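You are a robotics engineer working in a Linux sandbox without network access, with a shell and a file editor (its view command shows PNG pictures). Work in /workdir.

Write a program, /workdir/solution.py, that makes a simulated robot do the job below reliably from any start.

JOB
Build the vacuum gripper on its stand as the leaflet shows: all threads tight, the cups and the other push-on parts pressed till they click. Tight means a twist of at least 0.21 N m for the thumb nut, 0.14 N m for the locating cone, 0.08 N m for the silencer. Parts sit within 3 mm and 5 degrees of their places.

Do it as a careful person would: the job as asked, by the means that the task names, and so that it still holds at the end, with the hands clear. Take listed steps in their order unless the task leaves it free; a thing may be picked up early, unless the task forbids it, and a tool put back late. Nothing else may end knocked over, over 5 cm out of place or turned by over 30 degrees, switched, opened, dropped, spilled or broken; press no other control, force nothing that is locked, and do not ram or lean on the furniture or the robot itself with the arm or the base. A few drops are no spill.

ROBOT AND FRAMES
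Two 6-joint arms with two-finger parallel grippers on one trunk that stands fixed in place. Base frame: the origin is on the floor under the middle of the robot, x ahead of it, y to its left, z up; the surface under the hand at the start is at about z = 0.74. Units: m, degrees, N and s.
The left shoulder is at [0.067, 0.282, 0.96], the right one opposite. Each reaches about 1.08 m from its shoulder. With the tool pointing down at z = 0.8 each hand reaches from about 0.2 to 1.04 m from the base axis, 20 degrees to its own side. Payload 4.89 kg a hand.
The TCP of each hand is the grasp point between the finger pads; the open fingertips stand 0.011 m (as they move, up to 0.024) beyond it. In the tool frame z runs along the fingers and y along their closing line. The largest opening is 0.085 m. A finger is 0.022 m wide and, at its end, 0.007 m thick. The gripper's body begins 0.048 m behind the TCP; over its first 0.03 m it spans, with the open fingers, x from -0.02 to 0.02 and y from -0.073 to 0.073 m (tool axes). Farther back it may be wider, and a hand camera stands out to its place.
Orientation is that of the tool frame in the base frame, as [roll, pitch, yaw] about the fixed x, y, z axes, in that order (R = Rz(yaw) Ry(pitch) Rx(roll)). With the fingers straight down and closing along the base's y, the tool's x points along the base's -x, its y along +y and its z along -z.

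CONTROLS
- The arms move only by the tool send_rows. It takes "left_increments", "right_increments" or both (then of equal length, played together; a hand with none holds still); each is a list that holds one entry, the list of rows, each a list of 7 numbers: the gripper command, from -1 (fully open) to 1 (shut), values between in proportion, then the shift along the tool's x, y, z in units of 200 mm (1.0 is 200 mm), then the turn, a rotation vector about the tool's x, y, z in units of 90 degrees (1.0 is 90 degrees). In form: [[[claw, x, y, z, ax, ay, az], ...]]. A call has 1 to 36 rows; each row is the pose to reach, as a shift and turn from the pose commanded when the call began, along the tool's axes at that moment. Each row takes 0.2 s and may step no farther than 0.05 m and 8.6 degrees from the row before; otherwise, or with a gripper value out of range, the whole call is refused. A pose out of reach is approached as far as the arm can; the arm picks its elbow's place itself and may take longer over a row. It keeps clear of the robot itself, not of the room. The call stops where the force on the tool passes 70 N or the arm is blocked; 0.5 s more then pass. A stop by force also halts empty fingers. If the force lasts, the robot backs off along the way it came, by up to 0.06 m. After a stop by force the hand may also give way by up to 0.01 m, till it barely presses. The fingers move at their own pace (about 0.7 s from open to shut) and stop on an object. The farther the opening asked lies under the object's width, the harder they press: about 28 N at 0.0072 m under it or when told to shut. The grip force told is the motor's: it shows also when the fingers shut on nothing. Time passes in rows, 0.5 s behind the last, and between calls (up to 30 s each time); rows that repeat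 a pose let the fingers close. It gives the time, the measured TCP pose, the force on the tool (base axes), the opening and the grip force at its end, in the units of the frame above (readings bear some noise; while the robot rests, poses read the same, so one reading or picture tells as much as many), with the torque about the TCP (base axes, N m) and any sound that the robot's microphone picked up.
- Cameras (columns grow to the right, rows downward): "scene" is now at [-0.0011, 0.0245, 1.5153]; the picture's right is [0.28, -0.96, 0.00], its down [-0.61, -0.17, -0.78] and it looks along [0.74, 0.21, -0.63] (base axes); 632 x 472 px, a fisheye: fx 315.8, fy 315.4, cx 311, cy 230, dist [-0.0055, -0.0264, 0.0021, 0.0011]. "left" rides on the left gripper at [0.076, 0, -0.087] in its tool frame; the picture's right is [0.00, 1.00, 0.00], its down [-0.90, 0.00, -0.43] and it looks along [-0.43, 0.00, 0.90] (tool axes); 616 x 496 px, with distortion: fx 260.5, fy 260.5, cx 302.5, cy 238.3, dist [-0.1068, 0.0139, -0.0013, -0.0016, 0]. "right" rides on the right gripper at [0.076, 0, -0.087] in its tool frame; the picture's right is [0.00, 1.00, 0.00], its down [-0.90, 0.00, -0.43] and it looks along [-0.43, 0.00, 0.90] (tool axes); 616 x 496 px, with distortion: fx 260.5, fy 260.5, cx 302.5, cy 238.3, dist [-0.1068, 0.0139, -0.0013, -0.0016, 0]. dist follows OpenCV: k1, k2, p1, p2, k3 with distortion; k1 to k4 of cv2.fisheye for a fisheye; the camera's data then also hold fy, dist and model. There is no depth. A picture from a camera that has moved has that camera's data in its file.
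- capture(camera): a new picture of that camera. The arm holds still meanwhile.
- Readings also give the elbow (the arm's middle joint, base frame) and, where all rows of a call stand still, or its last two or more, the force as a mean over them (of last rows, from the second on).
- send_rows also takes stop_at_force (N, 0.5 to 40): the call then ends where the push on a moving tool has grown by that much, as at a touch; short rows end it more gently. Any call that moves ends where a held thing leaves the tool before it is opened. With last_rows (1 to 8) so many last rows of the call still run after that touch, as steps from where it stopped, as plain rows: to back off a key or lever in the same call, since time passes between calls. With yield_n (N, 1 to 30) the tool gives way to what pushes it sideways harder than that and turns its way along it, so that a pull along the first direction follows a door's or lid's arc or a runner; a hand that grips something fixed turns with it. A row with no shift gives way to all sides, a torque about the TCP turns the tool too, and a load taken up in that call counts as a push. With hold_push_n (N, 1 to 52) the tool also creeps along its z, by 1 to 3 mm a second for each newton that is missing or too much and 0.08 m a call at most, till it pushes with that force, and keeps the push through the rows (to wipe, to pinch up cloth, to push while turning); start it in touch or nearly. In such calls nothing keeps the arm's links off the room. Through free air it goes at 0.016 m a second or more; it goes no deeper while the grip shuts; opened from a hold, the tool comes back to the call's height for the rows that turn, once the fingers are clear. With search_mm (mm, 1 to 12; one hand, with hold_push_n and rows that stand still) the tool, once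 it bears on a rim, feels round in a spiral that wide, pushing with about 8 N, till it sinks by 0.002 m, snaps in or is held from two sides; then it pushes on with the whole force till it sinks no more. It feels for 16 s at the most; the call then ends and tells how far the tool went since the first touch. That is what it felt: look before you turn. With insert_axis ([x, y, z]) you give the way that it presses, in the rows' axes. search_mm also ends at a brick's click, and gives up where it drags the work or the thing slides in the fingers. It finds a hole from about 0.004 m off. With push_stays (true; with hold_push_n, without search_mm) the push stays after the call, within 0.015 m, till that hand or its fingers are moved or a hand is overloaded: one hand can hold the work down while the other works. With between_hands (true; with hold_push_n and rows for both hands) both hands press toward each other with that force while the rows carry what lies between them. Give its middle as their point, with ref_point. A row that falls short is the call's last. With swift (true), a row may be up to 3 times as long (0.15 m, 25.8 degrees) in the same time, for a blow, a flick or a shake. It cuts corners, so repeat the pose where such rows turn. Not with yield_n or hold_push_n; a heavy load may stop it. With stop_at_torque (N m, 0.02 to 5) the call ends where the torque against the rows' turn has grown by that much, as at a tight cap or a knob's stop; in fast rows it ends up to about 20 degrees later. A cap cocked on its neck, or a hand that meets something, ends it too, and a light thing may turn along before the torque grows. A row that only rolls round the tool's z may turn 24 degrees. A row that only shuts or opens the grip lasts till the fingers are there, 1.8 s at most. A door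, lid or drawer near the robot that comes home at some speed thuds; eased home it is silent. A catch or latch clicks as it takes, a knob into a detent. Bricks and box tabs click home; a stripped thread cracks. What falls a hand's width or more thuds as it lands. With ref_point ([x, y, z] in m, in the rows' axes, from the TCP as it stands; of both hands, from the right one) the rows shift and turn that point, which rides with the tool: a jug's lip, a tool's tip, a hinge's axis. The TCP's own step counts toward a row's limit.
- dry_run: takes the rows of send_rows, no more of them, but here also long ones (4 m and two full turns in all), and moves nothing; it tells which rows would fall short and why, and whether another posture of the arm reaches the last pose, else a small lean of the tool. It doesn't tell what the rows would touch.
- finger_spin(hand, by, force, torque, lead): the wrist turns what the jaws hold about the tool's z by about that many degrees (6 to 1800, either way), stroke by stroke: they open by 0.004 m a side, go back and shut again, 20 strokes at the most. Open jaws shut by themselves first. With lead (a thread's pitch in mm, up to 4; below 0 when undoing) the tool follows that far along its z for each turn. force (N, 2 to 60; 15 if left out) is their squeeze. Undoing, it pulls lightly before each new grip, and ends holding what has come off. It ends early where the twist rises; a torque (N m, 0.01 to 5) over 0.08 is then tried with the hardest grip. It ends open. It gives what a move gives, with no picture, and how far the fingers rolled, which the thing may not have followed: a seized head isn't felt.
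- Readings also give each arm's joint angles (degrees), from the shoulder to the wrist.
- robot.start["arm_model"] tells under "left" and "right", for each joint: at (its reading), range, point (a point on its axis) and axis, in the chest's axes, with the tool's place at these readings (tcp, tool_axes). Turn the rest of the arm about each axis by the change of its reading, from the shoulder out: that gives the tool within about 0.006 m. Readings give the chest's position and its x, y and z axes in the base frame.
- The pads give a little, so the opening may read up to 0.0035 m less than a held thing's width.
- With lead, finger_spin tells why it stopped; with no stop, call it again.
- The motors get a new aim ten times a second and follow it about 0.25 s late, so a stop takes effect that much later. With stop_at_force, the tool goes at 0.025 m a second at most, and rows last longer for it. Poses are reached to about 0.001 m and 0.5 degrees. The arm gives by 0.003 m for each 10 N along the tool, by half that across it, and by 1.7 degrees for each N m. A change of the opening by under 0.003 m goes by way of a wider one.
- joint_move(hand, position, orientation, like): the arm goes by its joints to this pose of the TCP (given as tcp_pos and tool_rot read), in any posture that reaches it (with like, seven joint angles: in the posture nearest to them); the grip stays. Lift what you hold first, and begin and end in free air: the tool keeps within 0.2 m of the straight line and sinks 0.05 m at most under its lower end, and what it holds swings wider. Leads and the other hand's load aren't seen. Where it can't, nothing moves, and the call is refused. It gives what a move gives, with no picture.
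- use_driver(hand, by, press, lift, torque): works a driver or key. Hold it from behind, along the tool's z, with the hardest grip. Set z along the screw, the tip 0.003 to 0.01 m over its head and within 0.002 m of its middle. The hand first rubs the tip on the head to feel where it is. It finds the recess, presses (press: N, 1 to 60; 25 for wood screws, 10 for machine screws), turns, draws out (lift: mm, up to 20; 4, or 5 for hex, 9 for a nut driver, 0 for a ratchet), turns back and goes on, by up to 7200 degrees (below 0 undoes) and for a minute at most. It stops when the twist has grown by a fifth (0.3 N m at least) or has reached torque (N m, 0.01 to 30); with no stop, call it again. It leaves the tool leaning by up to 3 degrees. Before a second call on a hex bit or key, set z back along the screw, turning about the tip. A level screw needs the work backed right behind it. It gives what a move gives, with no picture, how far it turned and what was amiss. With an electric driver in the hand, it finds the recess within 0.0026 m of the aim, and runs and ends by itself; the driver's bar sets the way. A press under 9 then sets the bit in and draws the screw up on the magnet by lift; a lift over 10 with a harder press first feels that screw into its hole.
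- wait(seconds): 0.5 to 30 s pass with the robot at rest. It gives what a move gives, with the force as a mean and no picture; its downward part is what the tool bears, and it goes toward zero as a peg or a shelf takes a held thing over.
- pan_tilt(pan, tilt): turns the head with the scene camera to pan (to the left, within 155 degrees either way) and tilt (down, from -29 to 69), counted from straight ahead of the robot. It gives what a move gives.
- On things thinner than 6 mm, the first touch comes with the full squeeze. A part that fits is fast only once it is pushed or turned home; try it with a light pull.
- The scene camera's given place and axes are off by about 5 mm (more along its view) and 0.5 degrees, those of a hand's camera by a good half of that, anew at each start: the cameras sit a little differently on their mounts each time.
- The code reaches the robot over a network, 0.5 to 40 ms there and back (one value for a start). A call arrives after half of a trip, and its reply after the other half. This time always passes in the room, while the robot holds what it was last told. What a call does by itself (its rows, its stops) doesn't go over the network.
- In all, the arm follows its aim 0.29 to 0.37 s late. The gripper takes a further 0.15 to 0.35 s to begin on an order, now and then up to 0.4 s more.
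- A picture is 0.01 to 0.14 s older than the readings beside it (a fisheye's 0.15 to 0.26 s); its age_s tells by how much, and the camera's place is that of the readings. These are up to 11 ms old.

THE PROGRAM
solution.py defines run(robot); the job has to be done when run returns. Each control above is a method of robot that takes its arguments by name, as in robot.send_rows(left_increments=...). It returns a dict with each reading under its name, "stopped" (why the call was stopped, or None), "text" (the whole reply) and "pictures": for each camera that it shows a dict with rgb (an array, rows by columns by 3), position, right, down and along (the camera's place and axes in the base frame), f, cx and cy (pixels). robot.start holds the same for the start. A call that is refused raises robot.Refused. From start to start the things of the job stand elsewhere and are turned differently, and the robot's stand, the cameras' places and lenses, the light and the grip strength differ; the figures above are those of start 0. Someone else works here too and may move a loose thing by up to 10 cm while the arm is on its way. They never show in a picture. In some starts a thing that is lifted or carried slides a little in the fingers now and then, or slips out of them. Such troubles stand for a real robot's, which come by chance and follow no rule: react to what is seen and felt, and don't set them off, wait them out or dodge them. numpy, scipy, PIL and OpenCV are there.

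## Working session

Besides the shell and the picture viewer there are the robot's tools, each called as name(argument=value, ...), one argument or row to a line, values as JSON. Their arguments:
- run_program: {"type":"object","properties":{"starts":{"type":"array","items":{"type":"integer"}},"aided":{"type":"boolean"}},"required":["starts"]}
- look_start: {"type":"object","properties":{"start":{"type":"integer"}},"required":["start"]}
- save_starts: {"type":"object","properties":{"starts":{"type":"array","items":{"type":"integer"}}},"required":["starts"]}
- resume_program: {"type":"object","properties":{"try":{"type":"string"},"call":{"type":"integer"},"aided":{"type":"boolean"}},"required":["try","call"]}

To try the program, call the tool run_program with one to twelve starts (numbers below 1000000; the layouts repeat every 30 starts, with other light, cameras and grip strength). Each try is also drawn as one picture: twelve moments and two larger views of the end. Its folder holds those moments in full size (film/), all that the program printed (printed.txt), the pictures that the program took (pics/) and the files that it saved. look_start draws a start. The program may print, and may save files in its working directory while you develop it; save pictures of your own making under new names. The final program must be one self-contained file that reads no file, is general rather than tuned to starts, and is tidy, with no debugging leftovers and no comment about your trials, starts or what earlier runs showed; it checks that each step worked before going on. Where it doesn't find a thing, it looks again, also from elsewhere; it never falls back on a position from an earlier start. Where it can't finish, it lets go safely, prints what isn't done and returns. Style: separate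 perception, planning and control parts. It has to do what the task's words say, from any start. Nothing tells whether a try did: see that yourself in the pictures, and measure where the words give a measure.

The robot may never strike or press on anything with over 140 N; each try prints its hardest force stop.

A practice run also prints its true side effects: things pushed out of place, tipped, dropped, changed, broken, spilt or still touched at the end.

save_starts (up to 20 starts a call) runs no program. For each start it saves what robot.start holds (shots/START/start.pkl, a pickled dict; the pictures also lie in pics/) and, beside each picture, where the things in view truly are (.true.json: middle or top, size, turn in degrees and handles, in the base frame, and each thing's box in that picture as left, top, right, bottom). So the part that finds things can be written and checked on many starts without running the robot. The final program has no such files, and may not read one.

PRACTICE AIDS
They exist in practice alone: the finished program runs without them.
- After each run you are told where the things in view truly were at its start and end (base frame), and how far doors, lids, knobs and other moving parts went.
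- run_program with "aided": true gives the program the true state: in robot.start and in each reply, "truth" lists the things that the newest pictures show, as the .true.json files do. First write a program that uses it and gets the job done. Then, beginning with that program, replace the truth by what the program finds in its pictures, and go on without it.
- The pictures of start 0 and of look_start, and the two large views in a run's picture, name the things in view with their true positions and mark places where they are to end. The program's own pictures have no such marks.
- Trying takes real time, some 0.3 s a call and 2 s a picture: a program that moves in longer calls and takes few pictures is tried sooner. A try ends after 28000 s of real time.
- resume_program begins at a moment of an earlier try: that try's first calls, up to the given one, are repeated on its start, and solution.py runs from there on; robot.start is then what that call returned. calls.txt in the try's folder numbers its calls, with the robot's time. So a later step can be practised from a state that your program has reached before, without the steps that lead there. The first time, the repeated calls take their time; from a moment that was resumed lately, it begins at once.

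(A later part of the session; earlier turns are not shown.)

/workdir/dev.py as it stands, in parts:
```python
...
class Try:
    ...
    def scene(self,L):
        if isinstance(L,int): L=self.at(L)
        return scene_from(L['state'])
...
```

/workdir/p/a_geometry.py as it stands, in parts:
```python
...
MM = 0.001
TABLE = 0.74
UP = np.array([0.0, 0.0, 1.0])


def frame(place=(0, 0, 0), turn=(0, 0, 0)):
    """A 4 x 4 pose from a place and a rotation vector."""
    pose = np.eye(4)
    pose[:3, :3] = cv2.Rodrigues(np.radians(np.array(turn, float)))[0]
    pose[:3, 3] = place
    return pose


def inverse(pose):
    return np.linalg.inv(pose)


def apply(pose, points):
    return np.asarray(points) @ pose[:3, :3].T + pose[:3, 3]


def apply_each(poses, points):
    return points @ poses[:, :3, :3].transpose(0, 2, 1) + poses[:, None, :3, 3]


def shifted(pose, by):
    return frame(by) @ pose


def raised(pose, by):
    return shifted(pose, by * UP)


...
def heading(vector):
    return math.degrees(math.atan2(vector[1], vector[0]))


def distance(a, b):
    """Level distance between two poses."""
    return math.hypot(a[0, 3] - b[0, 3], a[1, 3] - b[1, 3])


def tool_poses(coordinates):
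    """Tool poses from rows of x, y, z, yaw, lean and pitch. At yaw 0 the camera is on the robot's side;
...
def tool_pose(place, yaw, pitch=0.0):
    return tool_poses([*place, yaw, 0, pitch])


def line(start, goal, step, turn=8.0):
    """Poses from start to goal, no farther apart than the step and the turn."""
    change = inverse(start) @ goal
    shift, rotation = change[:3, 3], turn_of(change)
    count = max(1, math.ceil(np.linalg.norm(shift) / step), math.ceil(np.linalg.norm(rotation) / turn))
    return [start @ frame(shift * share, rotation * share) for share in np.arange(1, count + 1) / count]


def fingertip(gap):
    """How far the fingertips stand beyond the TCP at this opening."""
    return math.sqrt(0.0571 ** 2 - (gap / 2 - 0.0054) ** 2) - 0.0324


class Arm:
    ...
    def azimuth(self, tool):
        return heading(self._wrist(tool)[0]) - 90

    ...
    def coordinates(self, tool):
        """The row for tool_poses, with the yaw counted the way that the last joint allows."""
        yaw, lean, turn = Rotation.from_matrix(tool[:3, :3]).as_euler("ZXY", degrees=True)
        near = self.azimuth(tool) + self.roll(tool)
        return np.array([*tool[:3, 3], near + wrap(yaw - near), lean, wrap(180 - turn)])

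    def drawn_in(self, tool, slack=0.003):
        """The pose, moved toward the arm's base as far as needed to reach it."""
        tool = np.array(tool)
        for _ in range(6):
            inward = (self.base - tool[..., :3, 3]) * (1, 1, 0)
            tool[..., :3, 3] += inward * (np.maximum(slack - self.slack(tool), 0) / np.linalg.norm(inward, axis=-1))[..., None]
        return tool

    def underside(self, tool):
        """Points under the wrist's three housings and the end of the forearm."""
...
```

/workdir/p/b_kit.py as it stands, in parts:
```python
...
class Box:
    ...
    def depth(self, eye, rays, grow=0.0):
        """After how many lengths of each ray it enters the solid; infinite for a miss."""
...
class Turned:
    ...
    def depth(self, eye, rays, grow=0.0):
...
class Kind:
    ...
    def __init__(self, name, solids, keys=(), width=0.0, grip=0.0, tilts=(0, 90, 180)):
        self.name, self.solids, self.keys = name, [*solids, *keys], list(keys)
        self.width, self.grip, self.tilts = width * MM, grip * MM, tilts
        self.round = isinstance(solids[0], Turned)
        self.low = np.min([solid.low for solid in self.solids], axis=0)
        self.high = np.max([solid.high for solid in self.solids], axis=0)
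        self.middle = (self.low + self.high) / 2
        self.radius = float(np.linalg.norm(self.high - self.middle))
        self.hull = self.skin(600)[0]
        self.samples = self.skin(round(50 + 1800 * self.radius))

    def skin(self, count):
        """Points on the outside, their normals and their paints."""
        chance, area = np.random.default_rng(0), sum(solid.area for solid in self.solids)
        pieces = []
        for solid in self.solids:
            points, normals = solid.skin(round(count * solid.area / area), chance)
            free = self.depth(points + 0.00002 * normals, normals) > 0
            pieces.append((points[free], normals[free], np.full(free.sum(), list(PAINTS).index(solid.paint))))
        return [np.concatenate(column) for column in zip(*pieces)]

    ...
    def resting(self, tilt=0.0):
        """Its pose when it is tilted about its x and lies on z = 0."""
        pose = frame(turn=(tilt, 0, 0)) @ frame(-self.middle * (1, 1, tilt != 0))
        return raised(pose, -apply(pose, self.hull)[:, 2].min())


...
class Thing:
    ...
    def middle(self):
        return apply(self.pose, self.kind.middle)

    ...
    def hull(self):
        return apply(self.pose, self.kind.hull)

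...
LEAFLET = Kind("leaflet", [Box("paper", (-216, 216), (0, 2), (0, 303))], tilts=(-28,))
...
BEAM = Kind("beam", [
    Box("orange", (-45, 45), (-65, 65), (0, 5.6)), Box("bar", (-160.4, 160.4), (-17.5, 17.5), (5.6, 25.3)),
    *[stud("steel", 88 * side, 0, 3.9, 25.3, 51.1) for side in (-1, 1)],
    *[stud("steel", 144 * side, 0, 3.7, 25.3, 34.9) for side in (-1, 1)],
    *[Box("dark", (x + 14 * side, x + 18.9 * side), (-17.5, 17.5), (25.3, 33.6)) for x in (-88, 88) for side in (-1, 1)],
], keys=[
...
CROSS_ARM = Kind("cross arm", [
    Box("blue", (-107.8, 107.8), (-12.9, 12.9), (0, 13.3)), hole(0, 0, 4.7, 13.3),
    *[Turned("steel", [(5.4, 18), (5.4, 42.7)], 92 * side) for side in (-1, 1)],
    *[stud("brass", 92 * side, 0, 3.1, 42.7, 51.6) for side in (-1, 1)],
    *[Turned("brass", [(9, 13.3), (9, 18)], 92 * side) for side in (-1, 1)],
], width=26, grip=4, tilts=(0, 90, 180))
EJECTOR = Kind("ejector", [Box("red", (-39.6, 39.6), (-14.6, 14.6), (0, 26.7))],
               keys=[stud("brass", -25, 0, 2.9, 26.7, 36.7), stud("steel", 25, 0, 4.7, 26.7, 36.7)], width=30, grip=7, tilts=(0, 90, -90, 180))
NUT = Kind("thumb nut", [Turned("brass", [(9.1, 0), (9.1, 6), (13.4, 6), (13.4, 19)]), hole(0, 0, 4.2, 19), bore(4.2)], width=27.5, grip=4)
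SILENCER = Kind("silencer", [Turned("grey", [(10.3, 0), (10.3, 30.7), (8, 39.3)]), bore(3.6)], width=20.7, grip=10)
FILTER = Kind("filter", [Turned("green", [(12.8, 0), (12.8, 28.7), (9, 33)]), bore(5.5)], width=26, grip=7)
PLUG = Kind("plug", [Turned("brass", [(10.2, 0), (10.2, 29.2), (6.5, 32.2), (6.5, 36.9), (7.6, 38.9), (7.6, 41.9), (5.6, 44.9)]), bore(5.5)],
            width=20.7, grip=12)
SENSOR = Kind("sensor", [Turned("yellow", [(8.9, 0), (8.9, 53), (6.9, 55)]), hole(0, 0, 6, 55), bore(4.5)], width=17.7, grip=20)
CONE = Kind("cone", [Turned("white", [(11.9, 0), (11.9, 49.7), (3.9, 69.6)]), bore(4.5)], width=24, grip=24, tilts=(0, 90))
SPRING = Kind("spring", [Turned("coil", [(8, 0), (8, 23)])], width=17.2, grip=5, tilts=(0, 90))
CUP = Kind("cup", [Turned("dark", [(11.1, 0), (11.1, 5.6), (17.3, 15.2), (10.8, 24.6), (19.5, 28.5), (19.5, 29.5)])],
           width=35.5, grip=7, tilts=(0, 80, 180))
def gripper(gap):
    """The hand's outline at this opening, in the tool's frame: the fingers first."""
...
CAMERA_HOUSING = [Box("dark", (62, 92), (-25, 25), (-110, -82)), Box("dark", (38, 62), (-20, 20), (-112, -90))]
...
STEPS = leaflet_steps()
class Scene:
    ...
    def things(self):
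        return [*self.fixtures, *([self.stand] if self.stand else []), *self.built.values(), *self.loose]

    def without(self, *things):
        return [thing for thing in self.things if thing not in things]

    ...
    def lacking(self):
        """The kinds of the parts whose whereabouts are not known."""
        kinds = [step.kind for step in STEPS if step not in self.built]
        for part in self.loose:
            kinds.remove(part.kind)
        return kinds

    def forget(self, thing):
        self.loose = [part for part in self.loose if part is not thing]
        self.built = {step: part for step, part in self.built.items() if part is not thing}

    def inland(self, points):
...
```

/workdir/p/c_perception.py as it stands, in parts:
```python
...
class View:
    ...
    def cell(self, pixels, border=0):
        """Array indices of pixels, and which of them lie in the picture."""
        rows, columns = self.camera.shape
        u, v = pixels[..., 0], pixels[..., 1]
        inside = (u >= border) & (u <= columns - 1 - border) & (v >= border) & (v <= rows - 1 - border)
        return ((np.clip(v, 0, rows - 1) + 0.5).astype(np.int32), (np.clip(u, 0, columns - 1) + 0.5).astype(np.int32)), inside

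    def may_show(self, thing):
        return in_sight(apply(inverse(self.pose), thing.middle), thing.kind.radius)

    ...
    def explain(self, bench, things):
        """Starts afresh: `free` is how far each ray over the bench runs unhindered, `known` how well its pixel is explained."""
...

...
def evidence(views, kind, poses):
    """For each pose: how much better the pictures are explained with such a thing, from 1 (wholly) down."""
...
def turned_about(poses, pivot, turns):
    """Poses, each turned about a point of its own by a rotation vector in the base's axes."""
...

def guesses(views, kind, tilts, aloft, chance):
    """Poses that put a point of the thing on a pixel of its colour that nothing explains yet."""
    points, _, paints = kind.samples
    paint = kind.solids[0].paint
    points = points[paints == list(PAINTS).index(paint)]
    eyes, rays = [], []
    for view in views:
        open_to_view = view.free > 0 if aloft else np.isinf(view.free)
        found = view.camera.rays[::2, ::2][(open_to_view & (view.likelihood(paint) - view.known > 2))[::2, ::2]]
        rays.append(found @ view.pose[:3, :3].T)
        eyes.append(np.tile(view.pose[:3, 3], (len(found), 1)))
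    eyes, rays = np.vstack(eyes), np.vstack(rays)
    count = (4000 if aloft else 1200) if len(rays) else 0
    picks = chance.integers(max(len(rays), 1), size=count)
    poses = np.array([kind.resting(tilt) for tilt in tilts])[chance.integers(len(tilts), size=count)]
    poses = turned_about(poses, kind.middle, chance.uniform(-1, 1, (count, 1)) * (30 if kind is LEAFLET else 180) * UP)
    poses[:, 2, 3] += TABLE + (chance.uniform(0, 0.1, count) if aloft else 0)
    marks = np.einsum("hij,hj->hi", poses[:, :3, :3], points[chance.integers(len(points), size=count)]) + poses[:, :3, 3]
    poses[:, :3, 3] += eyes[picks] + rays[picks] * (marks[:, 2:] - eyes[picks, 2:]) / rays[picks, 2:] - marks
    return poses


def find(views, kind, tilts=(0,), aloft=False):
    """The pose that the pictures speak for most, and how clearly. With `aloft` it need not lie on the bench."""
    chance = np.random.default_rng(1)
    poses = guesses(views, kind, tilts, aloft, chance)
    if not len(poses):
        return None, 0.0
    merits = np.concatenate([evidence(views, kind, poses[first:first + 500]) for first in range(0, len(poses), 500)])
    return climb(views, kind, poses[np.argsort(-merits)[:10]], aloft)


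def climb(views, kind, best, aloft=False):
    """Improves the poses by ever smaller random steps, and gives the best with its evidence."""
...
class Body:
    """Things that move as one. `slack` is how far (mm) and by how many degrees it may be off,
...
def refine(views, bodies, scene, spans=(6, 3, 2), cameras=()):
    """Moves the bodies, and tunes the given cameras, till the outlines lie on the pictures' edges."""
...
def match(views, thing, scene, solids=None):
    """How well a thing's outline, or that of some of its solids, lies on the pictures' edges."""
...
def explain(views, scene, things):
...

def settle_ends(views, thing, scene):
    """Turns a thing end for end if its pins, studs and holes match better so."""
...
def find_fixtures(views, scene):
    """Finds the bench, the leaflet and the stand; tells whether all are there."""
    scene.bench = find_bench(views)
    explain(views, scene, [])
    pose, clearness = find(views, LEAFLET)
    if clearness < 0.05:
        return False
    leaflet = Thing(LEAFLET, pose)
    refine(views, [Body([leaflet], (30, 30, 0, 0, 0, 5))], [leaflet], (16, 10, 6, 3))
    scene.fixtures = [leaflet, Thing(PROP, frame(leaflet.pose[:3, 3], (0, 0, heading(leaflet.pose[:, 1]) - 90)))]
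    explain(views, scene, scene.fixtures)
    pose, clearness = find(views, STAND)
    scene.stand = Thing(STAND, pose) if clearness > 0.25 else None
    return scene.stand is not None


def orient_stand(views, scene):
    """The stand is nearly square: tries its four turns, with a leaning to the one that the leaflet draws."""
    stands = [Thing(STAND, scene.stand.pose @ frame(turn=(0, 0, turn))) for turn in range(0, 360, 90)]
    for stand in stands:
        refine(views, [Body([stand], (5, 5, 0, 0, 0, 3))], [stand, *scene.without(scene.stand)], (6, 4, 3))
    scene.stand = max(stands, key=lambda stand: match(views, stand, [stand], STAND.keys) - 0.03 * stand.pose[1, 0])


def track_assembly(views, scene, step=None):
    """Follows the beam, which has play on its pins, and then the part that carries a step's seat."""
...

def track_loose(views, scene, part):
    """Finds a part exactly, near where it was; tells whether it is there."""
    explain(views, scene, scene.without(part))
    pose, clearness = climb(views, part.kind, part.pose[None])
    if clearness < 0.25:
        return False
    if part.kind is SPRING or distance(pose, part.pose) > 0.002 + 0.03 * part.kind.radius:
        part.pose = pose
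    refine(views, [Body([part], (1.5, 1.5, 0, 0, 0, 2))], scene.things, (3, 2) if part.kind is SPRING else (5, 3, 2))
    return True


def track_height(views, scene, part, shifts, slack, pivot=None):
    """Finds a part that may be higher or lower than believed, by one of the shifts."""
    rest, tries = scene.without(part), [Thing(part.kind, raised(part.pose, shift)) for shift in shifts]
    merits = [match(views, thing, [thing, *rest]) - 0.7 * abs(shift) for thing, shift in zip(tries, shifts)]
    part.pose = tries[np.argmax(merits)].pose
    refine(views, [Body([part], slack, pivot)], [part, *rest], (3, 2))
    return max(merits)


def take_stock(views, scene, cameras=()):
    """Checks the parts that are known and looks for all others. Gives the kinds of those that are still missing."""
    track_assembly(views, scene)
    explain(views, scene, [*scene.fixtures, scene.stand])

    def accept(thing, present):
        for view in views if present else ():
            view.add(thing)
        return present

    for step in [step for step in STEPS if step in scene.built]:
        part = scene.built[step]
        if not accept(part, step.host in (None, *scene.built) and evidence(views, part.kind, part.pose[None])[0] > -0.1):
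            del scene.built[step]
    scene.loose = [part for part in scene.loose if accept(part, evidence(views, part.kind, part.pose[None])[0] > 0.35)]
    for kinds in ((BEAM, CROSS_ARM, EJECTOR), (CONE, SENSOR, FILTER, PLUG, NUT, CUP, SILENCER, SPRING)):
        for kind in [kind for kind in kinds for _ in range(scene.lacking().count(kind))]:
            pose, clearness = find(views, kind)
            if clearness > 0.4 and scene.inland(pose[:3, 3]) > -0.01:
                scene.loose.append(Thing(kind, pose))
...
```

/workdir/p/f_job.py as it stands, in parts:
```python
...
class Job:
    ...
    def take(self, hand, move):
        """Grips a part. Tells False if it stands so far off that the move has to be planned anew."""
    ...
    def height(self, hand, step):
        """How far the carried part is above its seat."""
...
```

```bash
cd /workdir && cat > p/d_planning.py <<'E'


# ======================================================================================
# Planning
# ======================================================================================

FULL_OPENING = 0.085
FINGER_ROOM = 0.009     # how much wider than a part the fingers open
LOOSE_TOP = 0.08        # an empty hand travels above the tallest loose part


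class Relief:
    """The height of the things above each spot of the bench."""

    CELL, CORNER, SHAPE = 0.002, np.array([0.3, -0.95]), (560, 950)

    def __init__(self, things):
        self.heights, self._widened = np.full(self.SHAPE, TABLE, np.float32), {}
        for thing in things:
            cells = np.unravel_index(self.cells(thing.hull), self.SHAPE)
            window = tuple(slice(max(index.min() - 8, 0), min(index.max() + 9, size)) for index, size in zip(cells, self.SHAPE))
            x, y = np.mgrid[window] * self.CELL + self.CORNER[:, None, None]
            tops = 2 - thing.depth(np.dstack([x, y, np.full(x.shape, 2.0)]), -UP)
            self.heights[window] = np.maximum(self.heights[window], tops)

    def cells(self, points):
        row, column = (np.clip((points[..., k] - self.CORNER[k]) / self.CELL + 0.5, 0, self.SHAPE[k] - 1).astype(np.int32) for k in (0, 1))
        return row * self.SHAPE[1] + column

    def tops(self, cells, margin):
        """The height of the tallest thing within the margin of each cell."""
        if margin not in self._widened:
            size = 2 * round(margin / self.CELL) + 1
            self._widened[margin] = cv2.dilate(self.heights, cv2.getStructuringElement(cv2.MORPH_ELLIPSE, (size, size)))
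        return self._widened[margin].take(cells)

    def overlap(self, points, margin):
        """By how much each set of points has to rise to clear all that lies within the margin beside it."""
        return (self.tops(self.cells(points), margin) - points[..., 2]).max(-1)

    def room(self, points):
        """The level distance from each point to the nearest thing."""
        return cv2.distanceTransform((self.heights <= TABLE + MM).astype(np.uint8), cv2.DIST_L2, 5).take(self.cells(points)) * self.CELL


@functools.cache
def hand_points(gap):
    """Points on the hand's outline, closest together at the fingertips."""
    points = []
    for box in gripper(gap) + CAMERA_HOUSING:
        step = 0.004 if box.high[2] > 0 else 0.008
        axes = [np.linspace(low, high, math.ceil((high - low) / step) + 1) for low, high in zip(box.low, box.high)]
        lattice = np.stack(np.meshgrid(*axes), axis=-1).reshape(-1, 3)
        points.append(lattice[np.isclose(lattice, box.high).any(1) | np.isclose(lattice, box.low)[:, :2].any(1)])
    return np.vstack(points)


def way_up(tool):
    """The steepest way up that keeps the fingers beside what is between them, per unit of height."""
    way = UP - tool[2, 1] * tool[:3, 1]
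    return way / way[2]


@dataclass(frozen=True)
class Grip:
    """One way of holding a part that rests at `tilt`. The closing line is turned by `turn` about the part's axis,
    and the tool by `pitch` about the closing line, counted from coming down along that axis."""
    kind: Kind
    side: str
    tilt: float
    turn: float
    pitch: float

    @property
    def width(self):
        return 2 * self.kind.high[0] if self.turn % 180 else self.kind.width

    @property
    def opening(self):
        return min(self.width + FINGER_ROOM, FULL_OPENING)

    @functools.cached_property
    def tool(self):
        """The tool in the part's frame, with the fingertips clear of the bench."""
        kind, tip = self.kind, fingertip(self.width)
        tool = tool_pose((0, 0, 0), self.turn, self.pitch) @ frame((0, 0, 0.008 - tip))
        corners = apply(tool, [(x, 0, tip) for x in (-0.011, 0.011)])
        foot = max(kind.grip - 0.004, 0.003) if self.tilt else kind.grip
        along = (foot - corners[:, 2].min() if abs(self.pitch) <= 90 else kind.high[2] - 0.005 - corners[:, 2].max()) * UP
        down = tool_pose((0, 0, 0), self.turn, math.copysign(self.tilt, self.pitch))[:3, 2]
        too_deep = ((corners + along) @ down).max() - (kind.hull @ down).max() + 0.0025
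        return shifted(tool, along - max(too_deep, 0) * down)

    def slant(self, tilt):
        """How far the tool is from upright while the part is at this tilt."""
        return abs(abs(self.pitch) - abs(tilt))


@functools.cache
def grips_for(kind, tilt=0):
    turns = (0,) if kind.round else (90, 270) if tilt else (0, 180)
    grips = [Grip(kind, side, tilt, turn, pitch) for side in SIDES for turn in turns for pitch in range(-175, 181, 5)]
    return [grip for grip in grips if grip.slant(tilt) <= 60 and grip.width < FULL_OPENING - 0.004]


def grips_on(part):
    return grips_for(part.kind, min(map(abs, part.kind.tilts), key=lambda tilt: abs(tilt - part.tilt)))


def alike(kind, pose):
    """The poses in which a part looks the same."""
    level = heading(np.cross(UP, pose[:3, 2]) @ pose[:3, :3])
    turns = level + np.arange(0, 360, 6) if kind.round else (0, 180) if kind is CROSS_ARM else (0,)
    poses = np.array([pose @ frame(turn=(0, 0, turn)) for turn in turns])
    return np.vstack([poses, poses @ kind.end_for_end]) if kind is SPRING and pose[2, 2] < 0.7 else poses


@dataclass
class Move:
    """A part goes from `start` to `goal` in one grip: to the seat of `step`, or else to a spot on the bench."""
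    part: Thing
    grip: Grip
    start: np.ndarray
    goal: np.ndarray
    cost: float
    step: Step = None


def first_move(plans, parts):
    return next((move for plan in plans for part in parts if (move := plan(part))), None)


def best_move(moves):
    return min(filter(None, moves), key=lambda move: move.cost, default=None)


def least_cost(ways):
    return min((cost for cost, _ in ways.values()), default=np.inf)


def cheapest(ways, extra=lambda grip: 0):
    """The few cheapest ways of each hand."""
    ranked = sorted(ways, key=lambda grip: ways[grip][0] + extra(grip))
    return {grip: ways[grip] for side in SIDES for grip in [grip for grip in ranked if grip.side == side][:4]}


class Planner:
    """Chooses what to move next, with which hand and grip, and where to."""

    DETOUR = 4.0    # the cost of setting a part down once more

    def __init__(self, arms, scene):
        self.arms, self.scene = arms, scene
        self.failed = []
        self.site_clear = False

    def move_for(self, step):
        """The next move toward getting a step done. Fallen parts come first, then those that are in the way."""
        fallen = sorted((part for part in self.scene.loose if not part.standing), key=lambda part: -part.middle[2])
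        move = first_move((self.right_up, self.unblock), fallen)
        if move or step in self.scene.built:
            return move or self.in_place(step)
        if not self.site_clear:
            move = first_move((self.aside, self.unblock), [part for part in self.scene.loose if self.in_the_way(part)])
            self.site_clear = move is None
        parts = [part for part in self.scene.loose if part.kind is step.kind and part.standing]
        parts.sort(key=lambda part: distance(part.pose, self.scene.seat(step)))
        return move or first_move((lambda part: self.to_seat(part, step), self.unblock), parts)

    def ways(self, pose, relief, grips, step=None):
        """For each grip that works on a part at this pose: its cost, and the pose that the part counts as having."""
        threaded, found = step is not None and step.joint == "thread", {}
        grips = [grip for grip in grips if not (threaded and grip.pitch)]
        poses = alike(grips[0].kind, pose) if grips else None
        for grip in grips:
            arm, tools = self.arms[grip.side], poses @ grip.tool
            slant, lean = np.degrees(np.arccos(np.clip(-tools[:, 2, 2], -1, 1))), abs(tools[:, 2, 1])
            slack, roll = np.minimum(arm.slack(tools), arm.slack(raised(tools, 0.05)) + 0.003), arm.roll(tools)
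            costs = (slant / (20 if step else 30)) ** 2 + 5 * lean + np.clip(1 - slack / 0.02, 0, 1) * 2
            costs += abs(roll - 150) / 100 if threaded else (roll / 170) ** 4 * 0.5 + abs(roll) / 900
            for side, tool in self.failed:
                costs += 2 * (side == grip.side) * (np.linalg.norm((tools - tool)[:, :3] * (1, 1, 1, 20), axis=(1, 2)) < 0.6)
            usable = (slant < 62) & (lean < 0.6) & (slack > 0.003) & (abs(roll) < arm.ROLL_LIMIT) & (tools[:, 1, 3] * arm.outward > -0.3)
            costs[~usable] = np.inf
            index, settled = np.argsort(costs)[:usable.sum()], []
            while len(index) and costs[index[0]] < costs[settled].min(initial=np.inf):
                batch, index = index[:8], index[8:]
                costs[batch] += self.crowding(grip, tools[batch], relief)
                settled += list(batch)
            best = min(settled, key=costs.__getitem__, default=0)
            if np.isfinite(costs[best]) and self.slips_over(grip, poses[best]):
                found[grip] = float(costs[best]), poses[best]
        return found

    def crowding(self, grip, tools, relief):
        """The cost of bringing the open hand so near to other things."""
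        points = hand_points(grip.opening)
        hand = apply_each(tools, points)
        cells = relief.cells(hand)
        overlaps = [relief.tops(cells, margin) - hand[..., 2] for margin in (0.002, 0.004, 0.008, 0.014)]
        costs = sum(np.where(overlap.max(1) > -0.001, cost, 0) for overlap, cost in zip(overlaps, (np.inf, 3, 1, 0.3)))
        costs += 2 * (overlaps[-1][:, points[:, 2] < -0.05].max(1) > -0.012)
        return costs + np.where(relief.overlap(self.arms[grip.side].underside(tools), 0.014) > -0.005, np.inf, 0)

    @staticmethod
    def slips_over(grip, pose):
        """Whether the open hand comes down over the part without meeting it."""
        tool = pose @ grip.tool
        return np.isinf(Thing(grip.kind, pose).depth(apply(tool, hand_points(grip.opening)), way_up(tool), 0.001)).all()

    def picks(self, part, *ignored):
        return self.ways(part.pose, Relief(self.scene.without(part, *ignored)), grips_on(part))

    def at_seat(self, step, part):
        seat = raised(self.scene.seat(step), 0.007 if step.kind is CROSS_ARM else 0.001)
        return self.ways(seat, Relief(self.scene.without(part)), grips_for(step.kind), step)

    def headroom(self, tool, gap, part):
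        """How far the hand can sink from this pose before its fingers meet anything but the part."""
        return -Relief(self.scene.without(part)).overlap(apply(tool, hand_points(round(gap, 3))), 0.002)

    def in_place(self, step):
        """A grip on a part that is on its pin already."""
        part = self.scene.built[step]
        return best_move(Move(part, grip, shifted(pose, (part.pose - pose)[:3, 3]), pose, cost, step)
                         for grip, (cost, pose) in self.at_seat(step, part).items())

    def to_seat(self, part, step):
        """Brings a part to its seat, or to a spot from which another grip does that better."""
        picks, onward = self.picks(part), self.at_seat(step, part)
        direct = best_move(Move(part, grip, pose, onward[grip][1], cost + onward[grip][0], step)
                           for grip, (cost, pose) in picks.items() if grip in onward)
        if direct and direct.cost < self.DETOUR + least_cost(onward):
            return direct
        return best_move((direct, self.to_bench(part, 0, picks, onward, self.scene.seat(step))))

    def right_up(self, part):
        """Stands a fallen part on the bench, or else lays it where it can be stood up."""
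        picks = self.picks(part)
        move = self.to_bench(part, 0, picks)
        if move or len(part.kind.tilts) == 1:
            return move
        tilt = part.kind.tilts[1]
        tipping = {grip: (0, None) for grip in grips_for(part.kind, tilt) if abs(grip.pitch) in (40, 45)}
        return self.to_bench(part, math.copysign(tilt, part.pose[2, 1]), picks, tipping)

    def aside(self, part, away_from=None):
        """Moves a part to a free spot, if possible one that is handy for its seat."""
        step = next(step for step in STEPS if step.kind is part.kind and step not in self.scene.built)
        picks = self.picks(part)
        return (self.to_bench(part, 0, picks, self.at_seat(step, part), self.scene.seat(step), away_from)
                or self.to_bench(part, 0, picks, away_from=away_from))

    def unblock(self, part):
        """Moves a neighbour that hinders taking a part."""
        others = sorted((other for other in self.scene.loose if other is not part and other.standing), key=lambda other: distance(other.pose, part.pose))
        others = [other for other in others[:6] if distance(other.pose, part.pose) < 0.3]
        others.sort(key=lambda other: -len(self.picks(part, other)))
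        if len(self.picks(part, *others)) == len(self.picks(part)):
            return None
        return first_move([lambda other: self.aside(other, part)], others)

    def to_bench(self, part, tilt, picks, onward=None, bound_for=None, away_from=None):
        """The cheapest move to a free spot, from which one of the onward grips can take the part further."""
        picks = cheapest({grip: way for grip, way in picks.items() if grip.slant(tilt) <= 60}, lambda grip: (grip.slant(tilt) / 30) ** 2)
        if not picks or onward == {}:
            return None
        onward, moves = cheapest(onward or {}), []
        relief = Relief(self.scene.without(part) + self.scene.to_come(part.kind))
        for remoteness, spot in self.spots(part, tilt, relief, (picks, onward), bound_for, away_from):
            puts = self.ways(spot, relief, picks)
            takes = self.ways(spot, relief, onward) if puts else {}
            further = min((cost + onward[grip][0] for grip, (cost, _) in takes.items()), default=np.inf if onward else 0)
            if puts and np.isfinite(further):
                moves.append(best_move(Move(part, grip, picks[grip][1], pose, picks[grip][0] + cost + further + remoteness + self.DETOUR)
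                                       for grip, (cost, pose) in puts.items()))
            if len(moves) >= (5 if part.kind.round and not tilt else 20):
                break
        return best_move(moves)

    def spots(self, part, tilt, relief, grip_sets, bound_for, away_from):
        """Free places on the bench, the handiest first, each with its cost."""
        kind = part.kind
        places = np.array([(x, y, TABLE) for x in np.arange(0.62, 1.0, 0.02) for y in np.arange(-0.7, 0.7, 0.02)])
        room, inland = relief.room(places) - kind.high[1], self.scene.inland(places)
        costs = np.linalg.norm(places - part.middle, axis=1) + 40 * np.maximum(0.06 - room, 0) + 15 * np.maximum(0.1 - inland, 0)
        costs += np.linalg.norm(places - bound_for[:3, 3], axis=1) if bound_for is not None else 0
        tools = tool_poses(np.c_[places + 0.04 * UP, 0 * places])
        for grips in filter(None, grip_sets):
            costs += 40 * np.maximum(0.025 - np.max([self.arms[side].slack(tools) for side in {grip.side for grip in grips}], axis=0), 0)
        usable = (room > 0.015) & (inland > 0.035)
        if away_from is not None:
            usable &= np.linalg.norm(places - away_from.middle, axis=1) > distance(part.pose, away_from.pose) + 0.1
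        costs[~usable] = np.inf
        for _ in range(40):
            best = costs.argmin()
            if not np.isfinite(costs[best]):
                return
            for turn in (0,) if kind.round and not tilt else range(0, 360, 30):
                spot = Thing(kind, frame(places[best], (0, 0, turn)) @ kind.resting(tilt))
                if relief.overlap(spot.footprint, 0.014) < 0 and self.scene.inland(spot.footprint).min() > 0.01:
                    yield costs[best], spot.pose
            costs[np.linalg.norm(places - places[best], axis=1) < 0.03] = np.inf

    def in_the_way(self, part):
        """Whether a loose part would end up under the growing gripper, or be hemmed in by it."""
        if part.kind is BEAM or not part.standing or distance(part.pose, self.scene.stand.pose) > 0.35 + 2 * part.kind.radius:
            return False
        fixed, to_come = self.scene.without(*self.scene.loose), self.scene.to_come(part.kind)
        if Relief(to_come).overlap(part.footprint, 0.008) > 0:
            return True
        later, grips = Relief(fixed + to_come), grips_for(part.kind)
        if least_cost(self.ways(part.pose, later, [grip for grip in grips if not grip.pitch])) < self.DETOUR:
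            return False
        return least_cost(self.ways(part.pose, later, grips)) > least_cost(self.ways(part.pose, Relief(fixed), grips)) + self.DETOUR


class Navigator:
    """Chooses one hand's viewpoints and its ways through the air."""

    def __init__(self, arm, scene):
        self.arm, self.scene = arm, scene
        self.parking = tool_pose((0.45, 0.6 * arm.outward, 1.05), 0)

    def facing(self, place, turn, pitch=0.0):
        """The tool at a place, turned from the arm's own direction."""
        return self.arm.drawn_in(tool_pose(place, self.arm.azimuth(tool_pose(place, 0)) + turn, pitch), 0.01)

    def over_bench(self, attempt):
        """Poses from which the hand sees its half of the bench; other ones at each attempt."""
        outward = self.arm.outward
        if attempt == 0:
            return ([tool_pose((0.76, y * outward, 0.97), 0) for y in (0.55, 0.33, 0.11)]
                    + [tool_pose((0.95, y * outward, 0.96), 0, 18) for y in (0.11, 0.33, 0.55)])
        places = [(0.68, 0.6), (0.68, 0.35), (0.68, 0.1), (0.86, 0.0), (0.88, 0.25), (0.88, 0.5)]
        return [self.facing((x, y * outward, 0.98), 120 * (-1) ** attempt) for x, y in places]

    def round_stand(self):
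        place = self.scene.stand.pose[:3, 3] + (-0.035, 0, 0.17)
        return [self.facing(place, turn * self.arm.outward) for turn in (-135, -45, 45, 135)]

    def round_about(self, thing):
        """Poses from which the hand sees a thing closely, from its sides."""
        relief, points = Relief([*self.scene.things, thing]), hand_points(FULL_OPENING)
        poses = np.array([self.facing(thing.middle + 0.075 * UP, turn, 25) for turn in (-100, -35, 35, 100)])
        for _ in range(3):
            poses[:, 2, 3] += np.maximum(self.lift(poses, points, relief, LOOSE_TOP), 0)
            poses = self.arm.drawn_in(poses, 0.01)
        return poses

    def lift(self, tools, points, relief, floor):
        """By how much each pose has to rise for the wrist and the points on the tool to pass over all things."""
        hand = apply_each(tools, points)
        return np.max([relief.overlap(hand, 0.018) + 0.02, relief.overlap(self.arm.underside(tools), 0.024) + 0.012,
                       TABLE + floor - hand[..., 2].min(1)], axis=0)

    def curve(self, start, goal, bend):
        """Poses from start to goal, on a curve that `bend` draws aside after its start and before its end."""
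        ends = np.array([self.arm.coordinates(start), self.arm.coordinates(goal)])
        length = distance(start, goal) + np.linalg.norm(bend, axis=1).sum() / 3
        share = np.linspace(0, 1, 2 + int(max(length / 0.022, abs(ends[1, 3:] - ends[0, 3:]).max() / 7.5)))[:, None]
        rows = (1 - share) * ends[0] + share * ends[1]
        rows[:, :2] += 3 * share * (1 - share) * ((1 - share) * bend[0] + share * bend[1])
        bearing = np.degrees(np.arctan2(rows[:, 1] - self.arm.base[1], rows[:, 0] - self.arm.base[0]))
        rows[:, 3] += bearing - np.linspace(bearing[0], bearing[-1], len(rows))
        return tool_poses(rows)

    def lifted(self, tools, points, relief, floor, slope):
        """The poses, high enough to pass over all things and no steeper than the slope."""
        along = np.cumsum(np.linalg.norm(np.diff(tools[:, :2, 3], axis=0, prepend=tools[:1, :2, 3]), axis=1))
        least, tools = tools[:, 2, 3].copy(), tools.copy()
        least[1:-1] *= floor > 0
        for _ in range(2):
            reached = self.arm.drawn_in(tools)
            least = np.maximum(least, reached[:, 2, 3] + self.lift(reached, points, relief, floor))
            tools[:, 2, 3] = (least - slope * abs(along - along[:, None])).max(1)
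        return self.arm.drawn_in(tools)

    def risk(self, way, load, relief):
        """What carrying risks along a way: more where the load is high, over other things or near the bench's edge."""
        points = apply_each(way, load)
        over_things = relief.tops(relief.cells(points), 0.018).max(1) > TABLE + MM
        exposure = 1 + (points[..., 2].min(1) - TABLE) / 0.02 + 3 * over_things + 200 * np.maximum(0.07 - self.scene.inland(points.mean(1)), 0)
        beyond_reach = (abs(self.arm.roll(way)) > self.arm.ROLL_LIMIT + 3) | (way[:, 1, 3] * self.arm.outward < -0.32)
        return (exposure + 100 * beyond_reach)[1:] @ np.maximum(np.linalg.norm(np.diff(way[:, :3, 3], axis=0), axis=1), 0.02)

    def route(self, start, goal, gap, part=None, hold=None):
        """Up, across and down: straight with an empty hand, and low over the bare bench with a load."""
        relief, points = Relief(self.scene.without(part)), hand_points(round(gap, 3))[::3]
        if part is None:
            way = self.lifted(self.curve(start, goal, np.zeros((2, 2))), points, relief, LOOSE_TOP, 0.3)
            way = [*way[:-1:2], way[-1]]
        else:
            load, chance = apply(hold, part.kind.hull[::2]), np.random.default_rng(3)
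            points, best = np.vstack([points, load]), (np.inf, np.zeros((2, 2)), None)
            for spread in [0, *np.geomspace(0.2, 0.04, 50)]:
                bend = best[1] + spread * chance.normal(size=(2, 2))
                way = self.lifted(self.curve(start, goal, bend), points, relief, 0, 0.7)
                best = min(best, (self.risk([start, *way, goal] * np.ones(1), load, relief), bend, way), key=lambda option: option[0])
            way = list(best[2])
        up, down = ([*self.arm.drawn_in(line(a, b, 0.025)), b] if np.linalg.norm((a - b)[:3, 3]) > 0.002 else []
                    for a, b in ((start, way[0]), (way[-1], goal)))
        return [*up, *way[1:], way[-1], *down[:-1], goal]
E
python - <<'E'
import re
s=open('/workdir/p/d_planning.py').read()
s=s.replace("self.risk([start, *way, goal] * np.ones(1), load, relief)","self.risk(np.array([start, *way, goal]), load, relief)")
open('/workdir/p/d_planning.py','w').write(s)
s=open('/workdir/p/a_geometry.py').read()
s=s.replace('''UP = np.array([0.0, 0.0, 1.0])
''','''UP = np.array([0.0, 0.0, 1.0])
SIDES = "left", "right"
''')
open('/workdir/p/a_geometry.py','w').write(s)
s=open('/workdir/p/b_kit.py').read()
s=s.replace('''        self.hull = self.skin(600)[0]
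''','''        self.end_for_end = frame(2 * self.middle, (0, 180, 0))
        self.hull = self.skin(600)[0]
''')
s=s.replace('''    def skin(self, count):
        """Points on the outside''','''    def __repr__(self):
        return self.name

    def skin(self, count):
        """Points on the outside''') if False else s
s=s.replace('''    def forget(self, thing):
        self.loose = [part for part in self.loose if part is not thing]
        self.built = {step: part for step, part in self.built.items() if part is not thing}
''','''    def free_seats(self, kind):
        return [step for step in STEPS if step.kind is kind and step not in self.built and step.host in (None, *self.built)]

    def add(self, part):
        """Enters a part: as built if it sits on a free seat's pin."""
        for step in self.free_seats(part.kind):
            off = inverse(self.seat(step)) @ part.pose
            square = part.kind.round or (abs(off[0, 0]) if part.kind is CROSS_ARM else off[0, 0]) > 0.99
            if square and part.tilt < 7 and math.hypot(*off[:2, 3]) < 0.0025 and -0.005 < off[2, 3] < step.entry - 0.002:
                self.built[step] = part
                return
        self.loose.append(part)

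    def forget(self, thing):
        """Counts a part as missing, unless others are built on it."""
        hosts = [step.host for step in self.built]
        self.loose = [part for part in self.loose if part is not thing]
        self.built = {step: part for step, part in self.built.items() if part is not thing or step in hosts}
''')
open('/workdir/p/b_kit.py','w').write(s)

s=open('/workdir/p/c_perception.py').read()
s=s.replace('''def guesses(views, kind, tilts, aloft, chance):''','''def guesses(views, kind, tilts, aloft, headings, chance):''')
s=s.replace('''chance.uniform(-1, 1, (count, 1)) * (30 if kind is LEAFLET else 180) * UP)''','''chance.uniform(*headings, (count, 1)) * UP)''')
s=s.replace('''def find(views, kind, tilts=(0,), aloft=False):''','''def find(views, kind, tilts=(0,), aloft=False, headings=(-180, 180)):''')
s=s.replace('''guesses(views, kind, tilts, aloft, chance)
''','''guesses(views, kind, tilts, aloft, headings, chance)
''')
s=s.replace('''find(views, LEAFLET)''','''find(views, LEAFLET, LEAFLET.tilts, headings=(-120, -60))''')
s=s.replace('''heading(leaflet.pose[:, 1]) - 90)''','''heading(leaflet.pose[:, 0]))''')
s=s.replace('''"""The stand is nearly square: tries its four turns, with a leaning to the one that the leaflet draws."""''','''"""The stand is nearly square: tries its four turns."""''')
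s=s.replace(''' - 0.03 * stand.pose[1, 0])''',''')''')
a=s.index('def track_loose'); 
s=s[:a]+'''def track_loose(views, scene, part):
    """Finds a part exactly, near where it was; tells whether it is there."""
    rest = scene.without(part)
    explain(views, scene, rest)
    pose, clearness = climb(views, part.kind, part.pose[None])
    options = [Thing(part.kind, pose), Thing(part.kind, part.pose)]
    for option in options:
        refine(views, [Body([option], (1.5, 1.5, 0, 0, 0, 2))], [option, *rest], (3, 2) if part.kind is SPRING else (5, 3, 2))
    part.pose = max(options, key=lambda option: fit(views, option, rest)).pose
    return clearness > 0.25 or match(views, part, scene.things) > 0.35 and not part.standing


def track_shift(views, scene, part, shifts, slack, pivot=None):
    """Finds a part that may be off by one of the shifts, and gives how well it matches there."""
    rest, options = scene.without(part), [Thing(part.kind, shifted(part.pose, shift)) for shift in shifts]
    merits = [match(views, option, [option, *rest]) - 0.7 * np.linalg.norm(shift) for option, shift in zip(options, shifts)]
    part.pose = options[np.argmax(merits)].pose
    refine(views, [Body([part], slack, pivot)], [part, *rest], (3, 2))
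    return match(views, part, [part, *rest])


def on_pin(views, scene, step, pose=None):
    """A step's part as it is seen on its pin, at whatever height, and how well it matches."""
    part = Thing(step.kind, scene.seat(step) if pose is None else pose)
    heights = np.arange(-0.002, step.entry + 0.002, 0.001)
    return part, track_shift(views, scene, part, heights[:, None] * UP, (0.5, 0.5, 1, 2, 2, 2), part.pose)


def fit(views, thing, others):
    """How well a thing's colours and its outline agree with the pictures."""
    return evidence(views, thing.kind, thing.pose[None])[0] + match(views, thing, [thing, *others])


def find_parts(views, scene, cameras):
    """Finds the parts that stand on the bench, the large ones first, and tunes the cameras on them."""
    for kinds in ((BEAM, CROSS_ARM, EJECTOR), (CONE, SENSOR, FILTER, PLUG, NUT, CUP, SILENCER, SPRING)):
        explain(views, scene, scene.things)
        for kind in [kind for kind in kinds for _ in range(scene.lacking().count(kind))]:
            pose, clearness = find(views, kind)
            if clearness > 0.4 and scene.inland(pose[:3, 3]) > -0.01:
                scene.loose.append(Thing(kind, pose))
                for view in views:
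                    view.add(scene.loose[-1])
        slack, spans = ((5, 5, 0, 0, 0, 3), (10, 7, 4, 3)) if BEAM in kinds else ((1, 1, 0, 0, 0, 1), (4, 3, 2))
        refine(views, [Body([thing], slack) for thing in [scene.stand, *scene.loose]], scene.things, spans, cameras)
    for part in scene.loose:
        if part.kind.keys:
            settle_ends(views, part, scene)


def check_parts(views, scene):
    """Forgets the parts that are not where they were, and those that had fallen."""
    track_assembly(views, scene)
    if all(step.joint in ("rest", "loose") for step in scene.built):
        for step in [step for step in STEPS if step in scene.built]:
            if step.host not in (None, *scene.built) or match(views, scene.built[step], scene.things) < 0.25:
                del scene.built[step]
    explain(views, scene, scene.without(*scene.loose))
    scene.loose = [part for part in scene.loose if part.standing and evidence(views, part.kind, part.pose[None])[0] > 0.35]


def suspects(views, scene, kind):
    """Where a missing part may be, the likeliest place first: on the bench, on top of other things, or on its seat."""
    explain(views, scene, scene.things)
    seats = [scene.seat(step) for step in scene.free_seats(kind)[:1]]
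    for _ in range(4):
        on_top, clearness = find(views, kind, kind.tilts, aloft=True)
        options = [find(views, kind, kind.tilts), (on_top, clearness - 0.1), *((seat, 0.3) for seat in seats)]
        pose, clearness = max(options, key=lambda option: option[1])
        if clearness < 0.12:
            return
        yield Thing(kind, pose)
        seats = [seat for seat in seats if seat is not pose]
        for view in views:
            view.add(Thing(kind, pose))


def identify(views, scene, kind):
    """Tells from close views how a missing part rests, if it is there at all."""
    track_assembly(views, scene)
    explain(views, scene, scene.things)
    options = [(on_pin(views, scene, step)[0], 0.0) for step in scene.free_seats(kind) if any(view.may_show(Thing(kind, scene.seat(step))) for view in views)]
    for tilts, aloft in [*(((tilt,), False) for tilt in kind.tilts), (kind.tilts, True)]:
        pose, clearness = find(views, kind, tilts, aloft)
        if clearness < 0.05:
            continue
        turned = turned_about(pose[None], kind.middle, 180 * UP)[0]
        poses = [pose, pose @ kind.end_for_end] if kind.round and aloft else [pose, turned] if not kind.round or tilts[0] % 180 else [pose]
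        for pose in poses:
            part = Thing(kind, climb(views, kind, pose[None], aloft)[0])
            refine(views, [Body([part], (3, 3, 3 * aloft, 6 * aloft, 6 * aloft, 6))], [part, *scene.things], (7, 5, 3, 2))
            options.append((part, 0.12 * aloft))
    merits = [fit(views, part, scene.things) - handicap for part, handicap in options]
    if max(merits, default=0) < 0.3:
        return None
    part = options[np.argmax(merits)][0]
    if kind.keys:
        settle_ends(views, part, scene)
    return part
'''
open('/workdir/p/c_perception.py','w').write(s)
E
```

```text
(no output)
```

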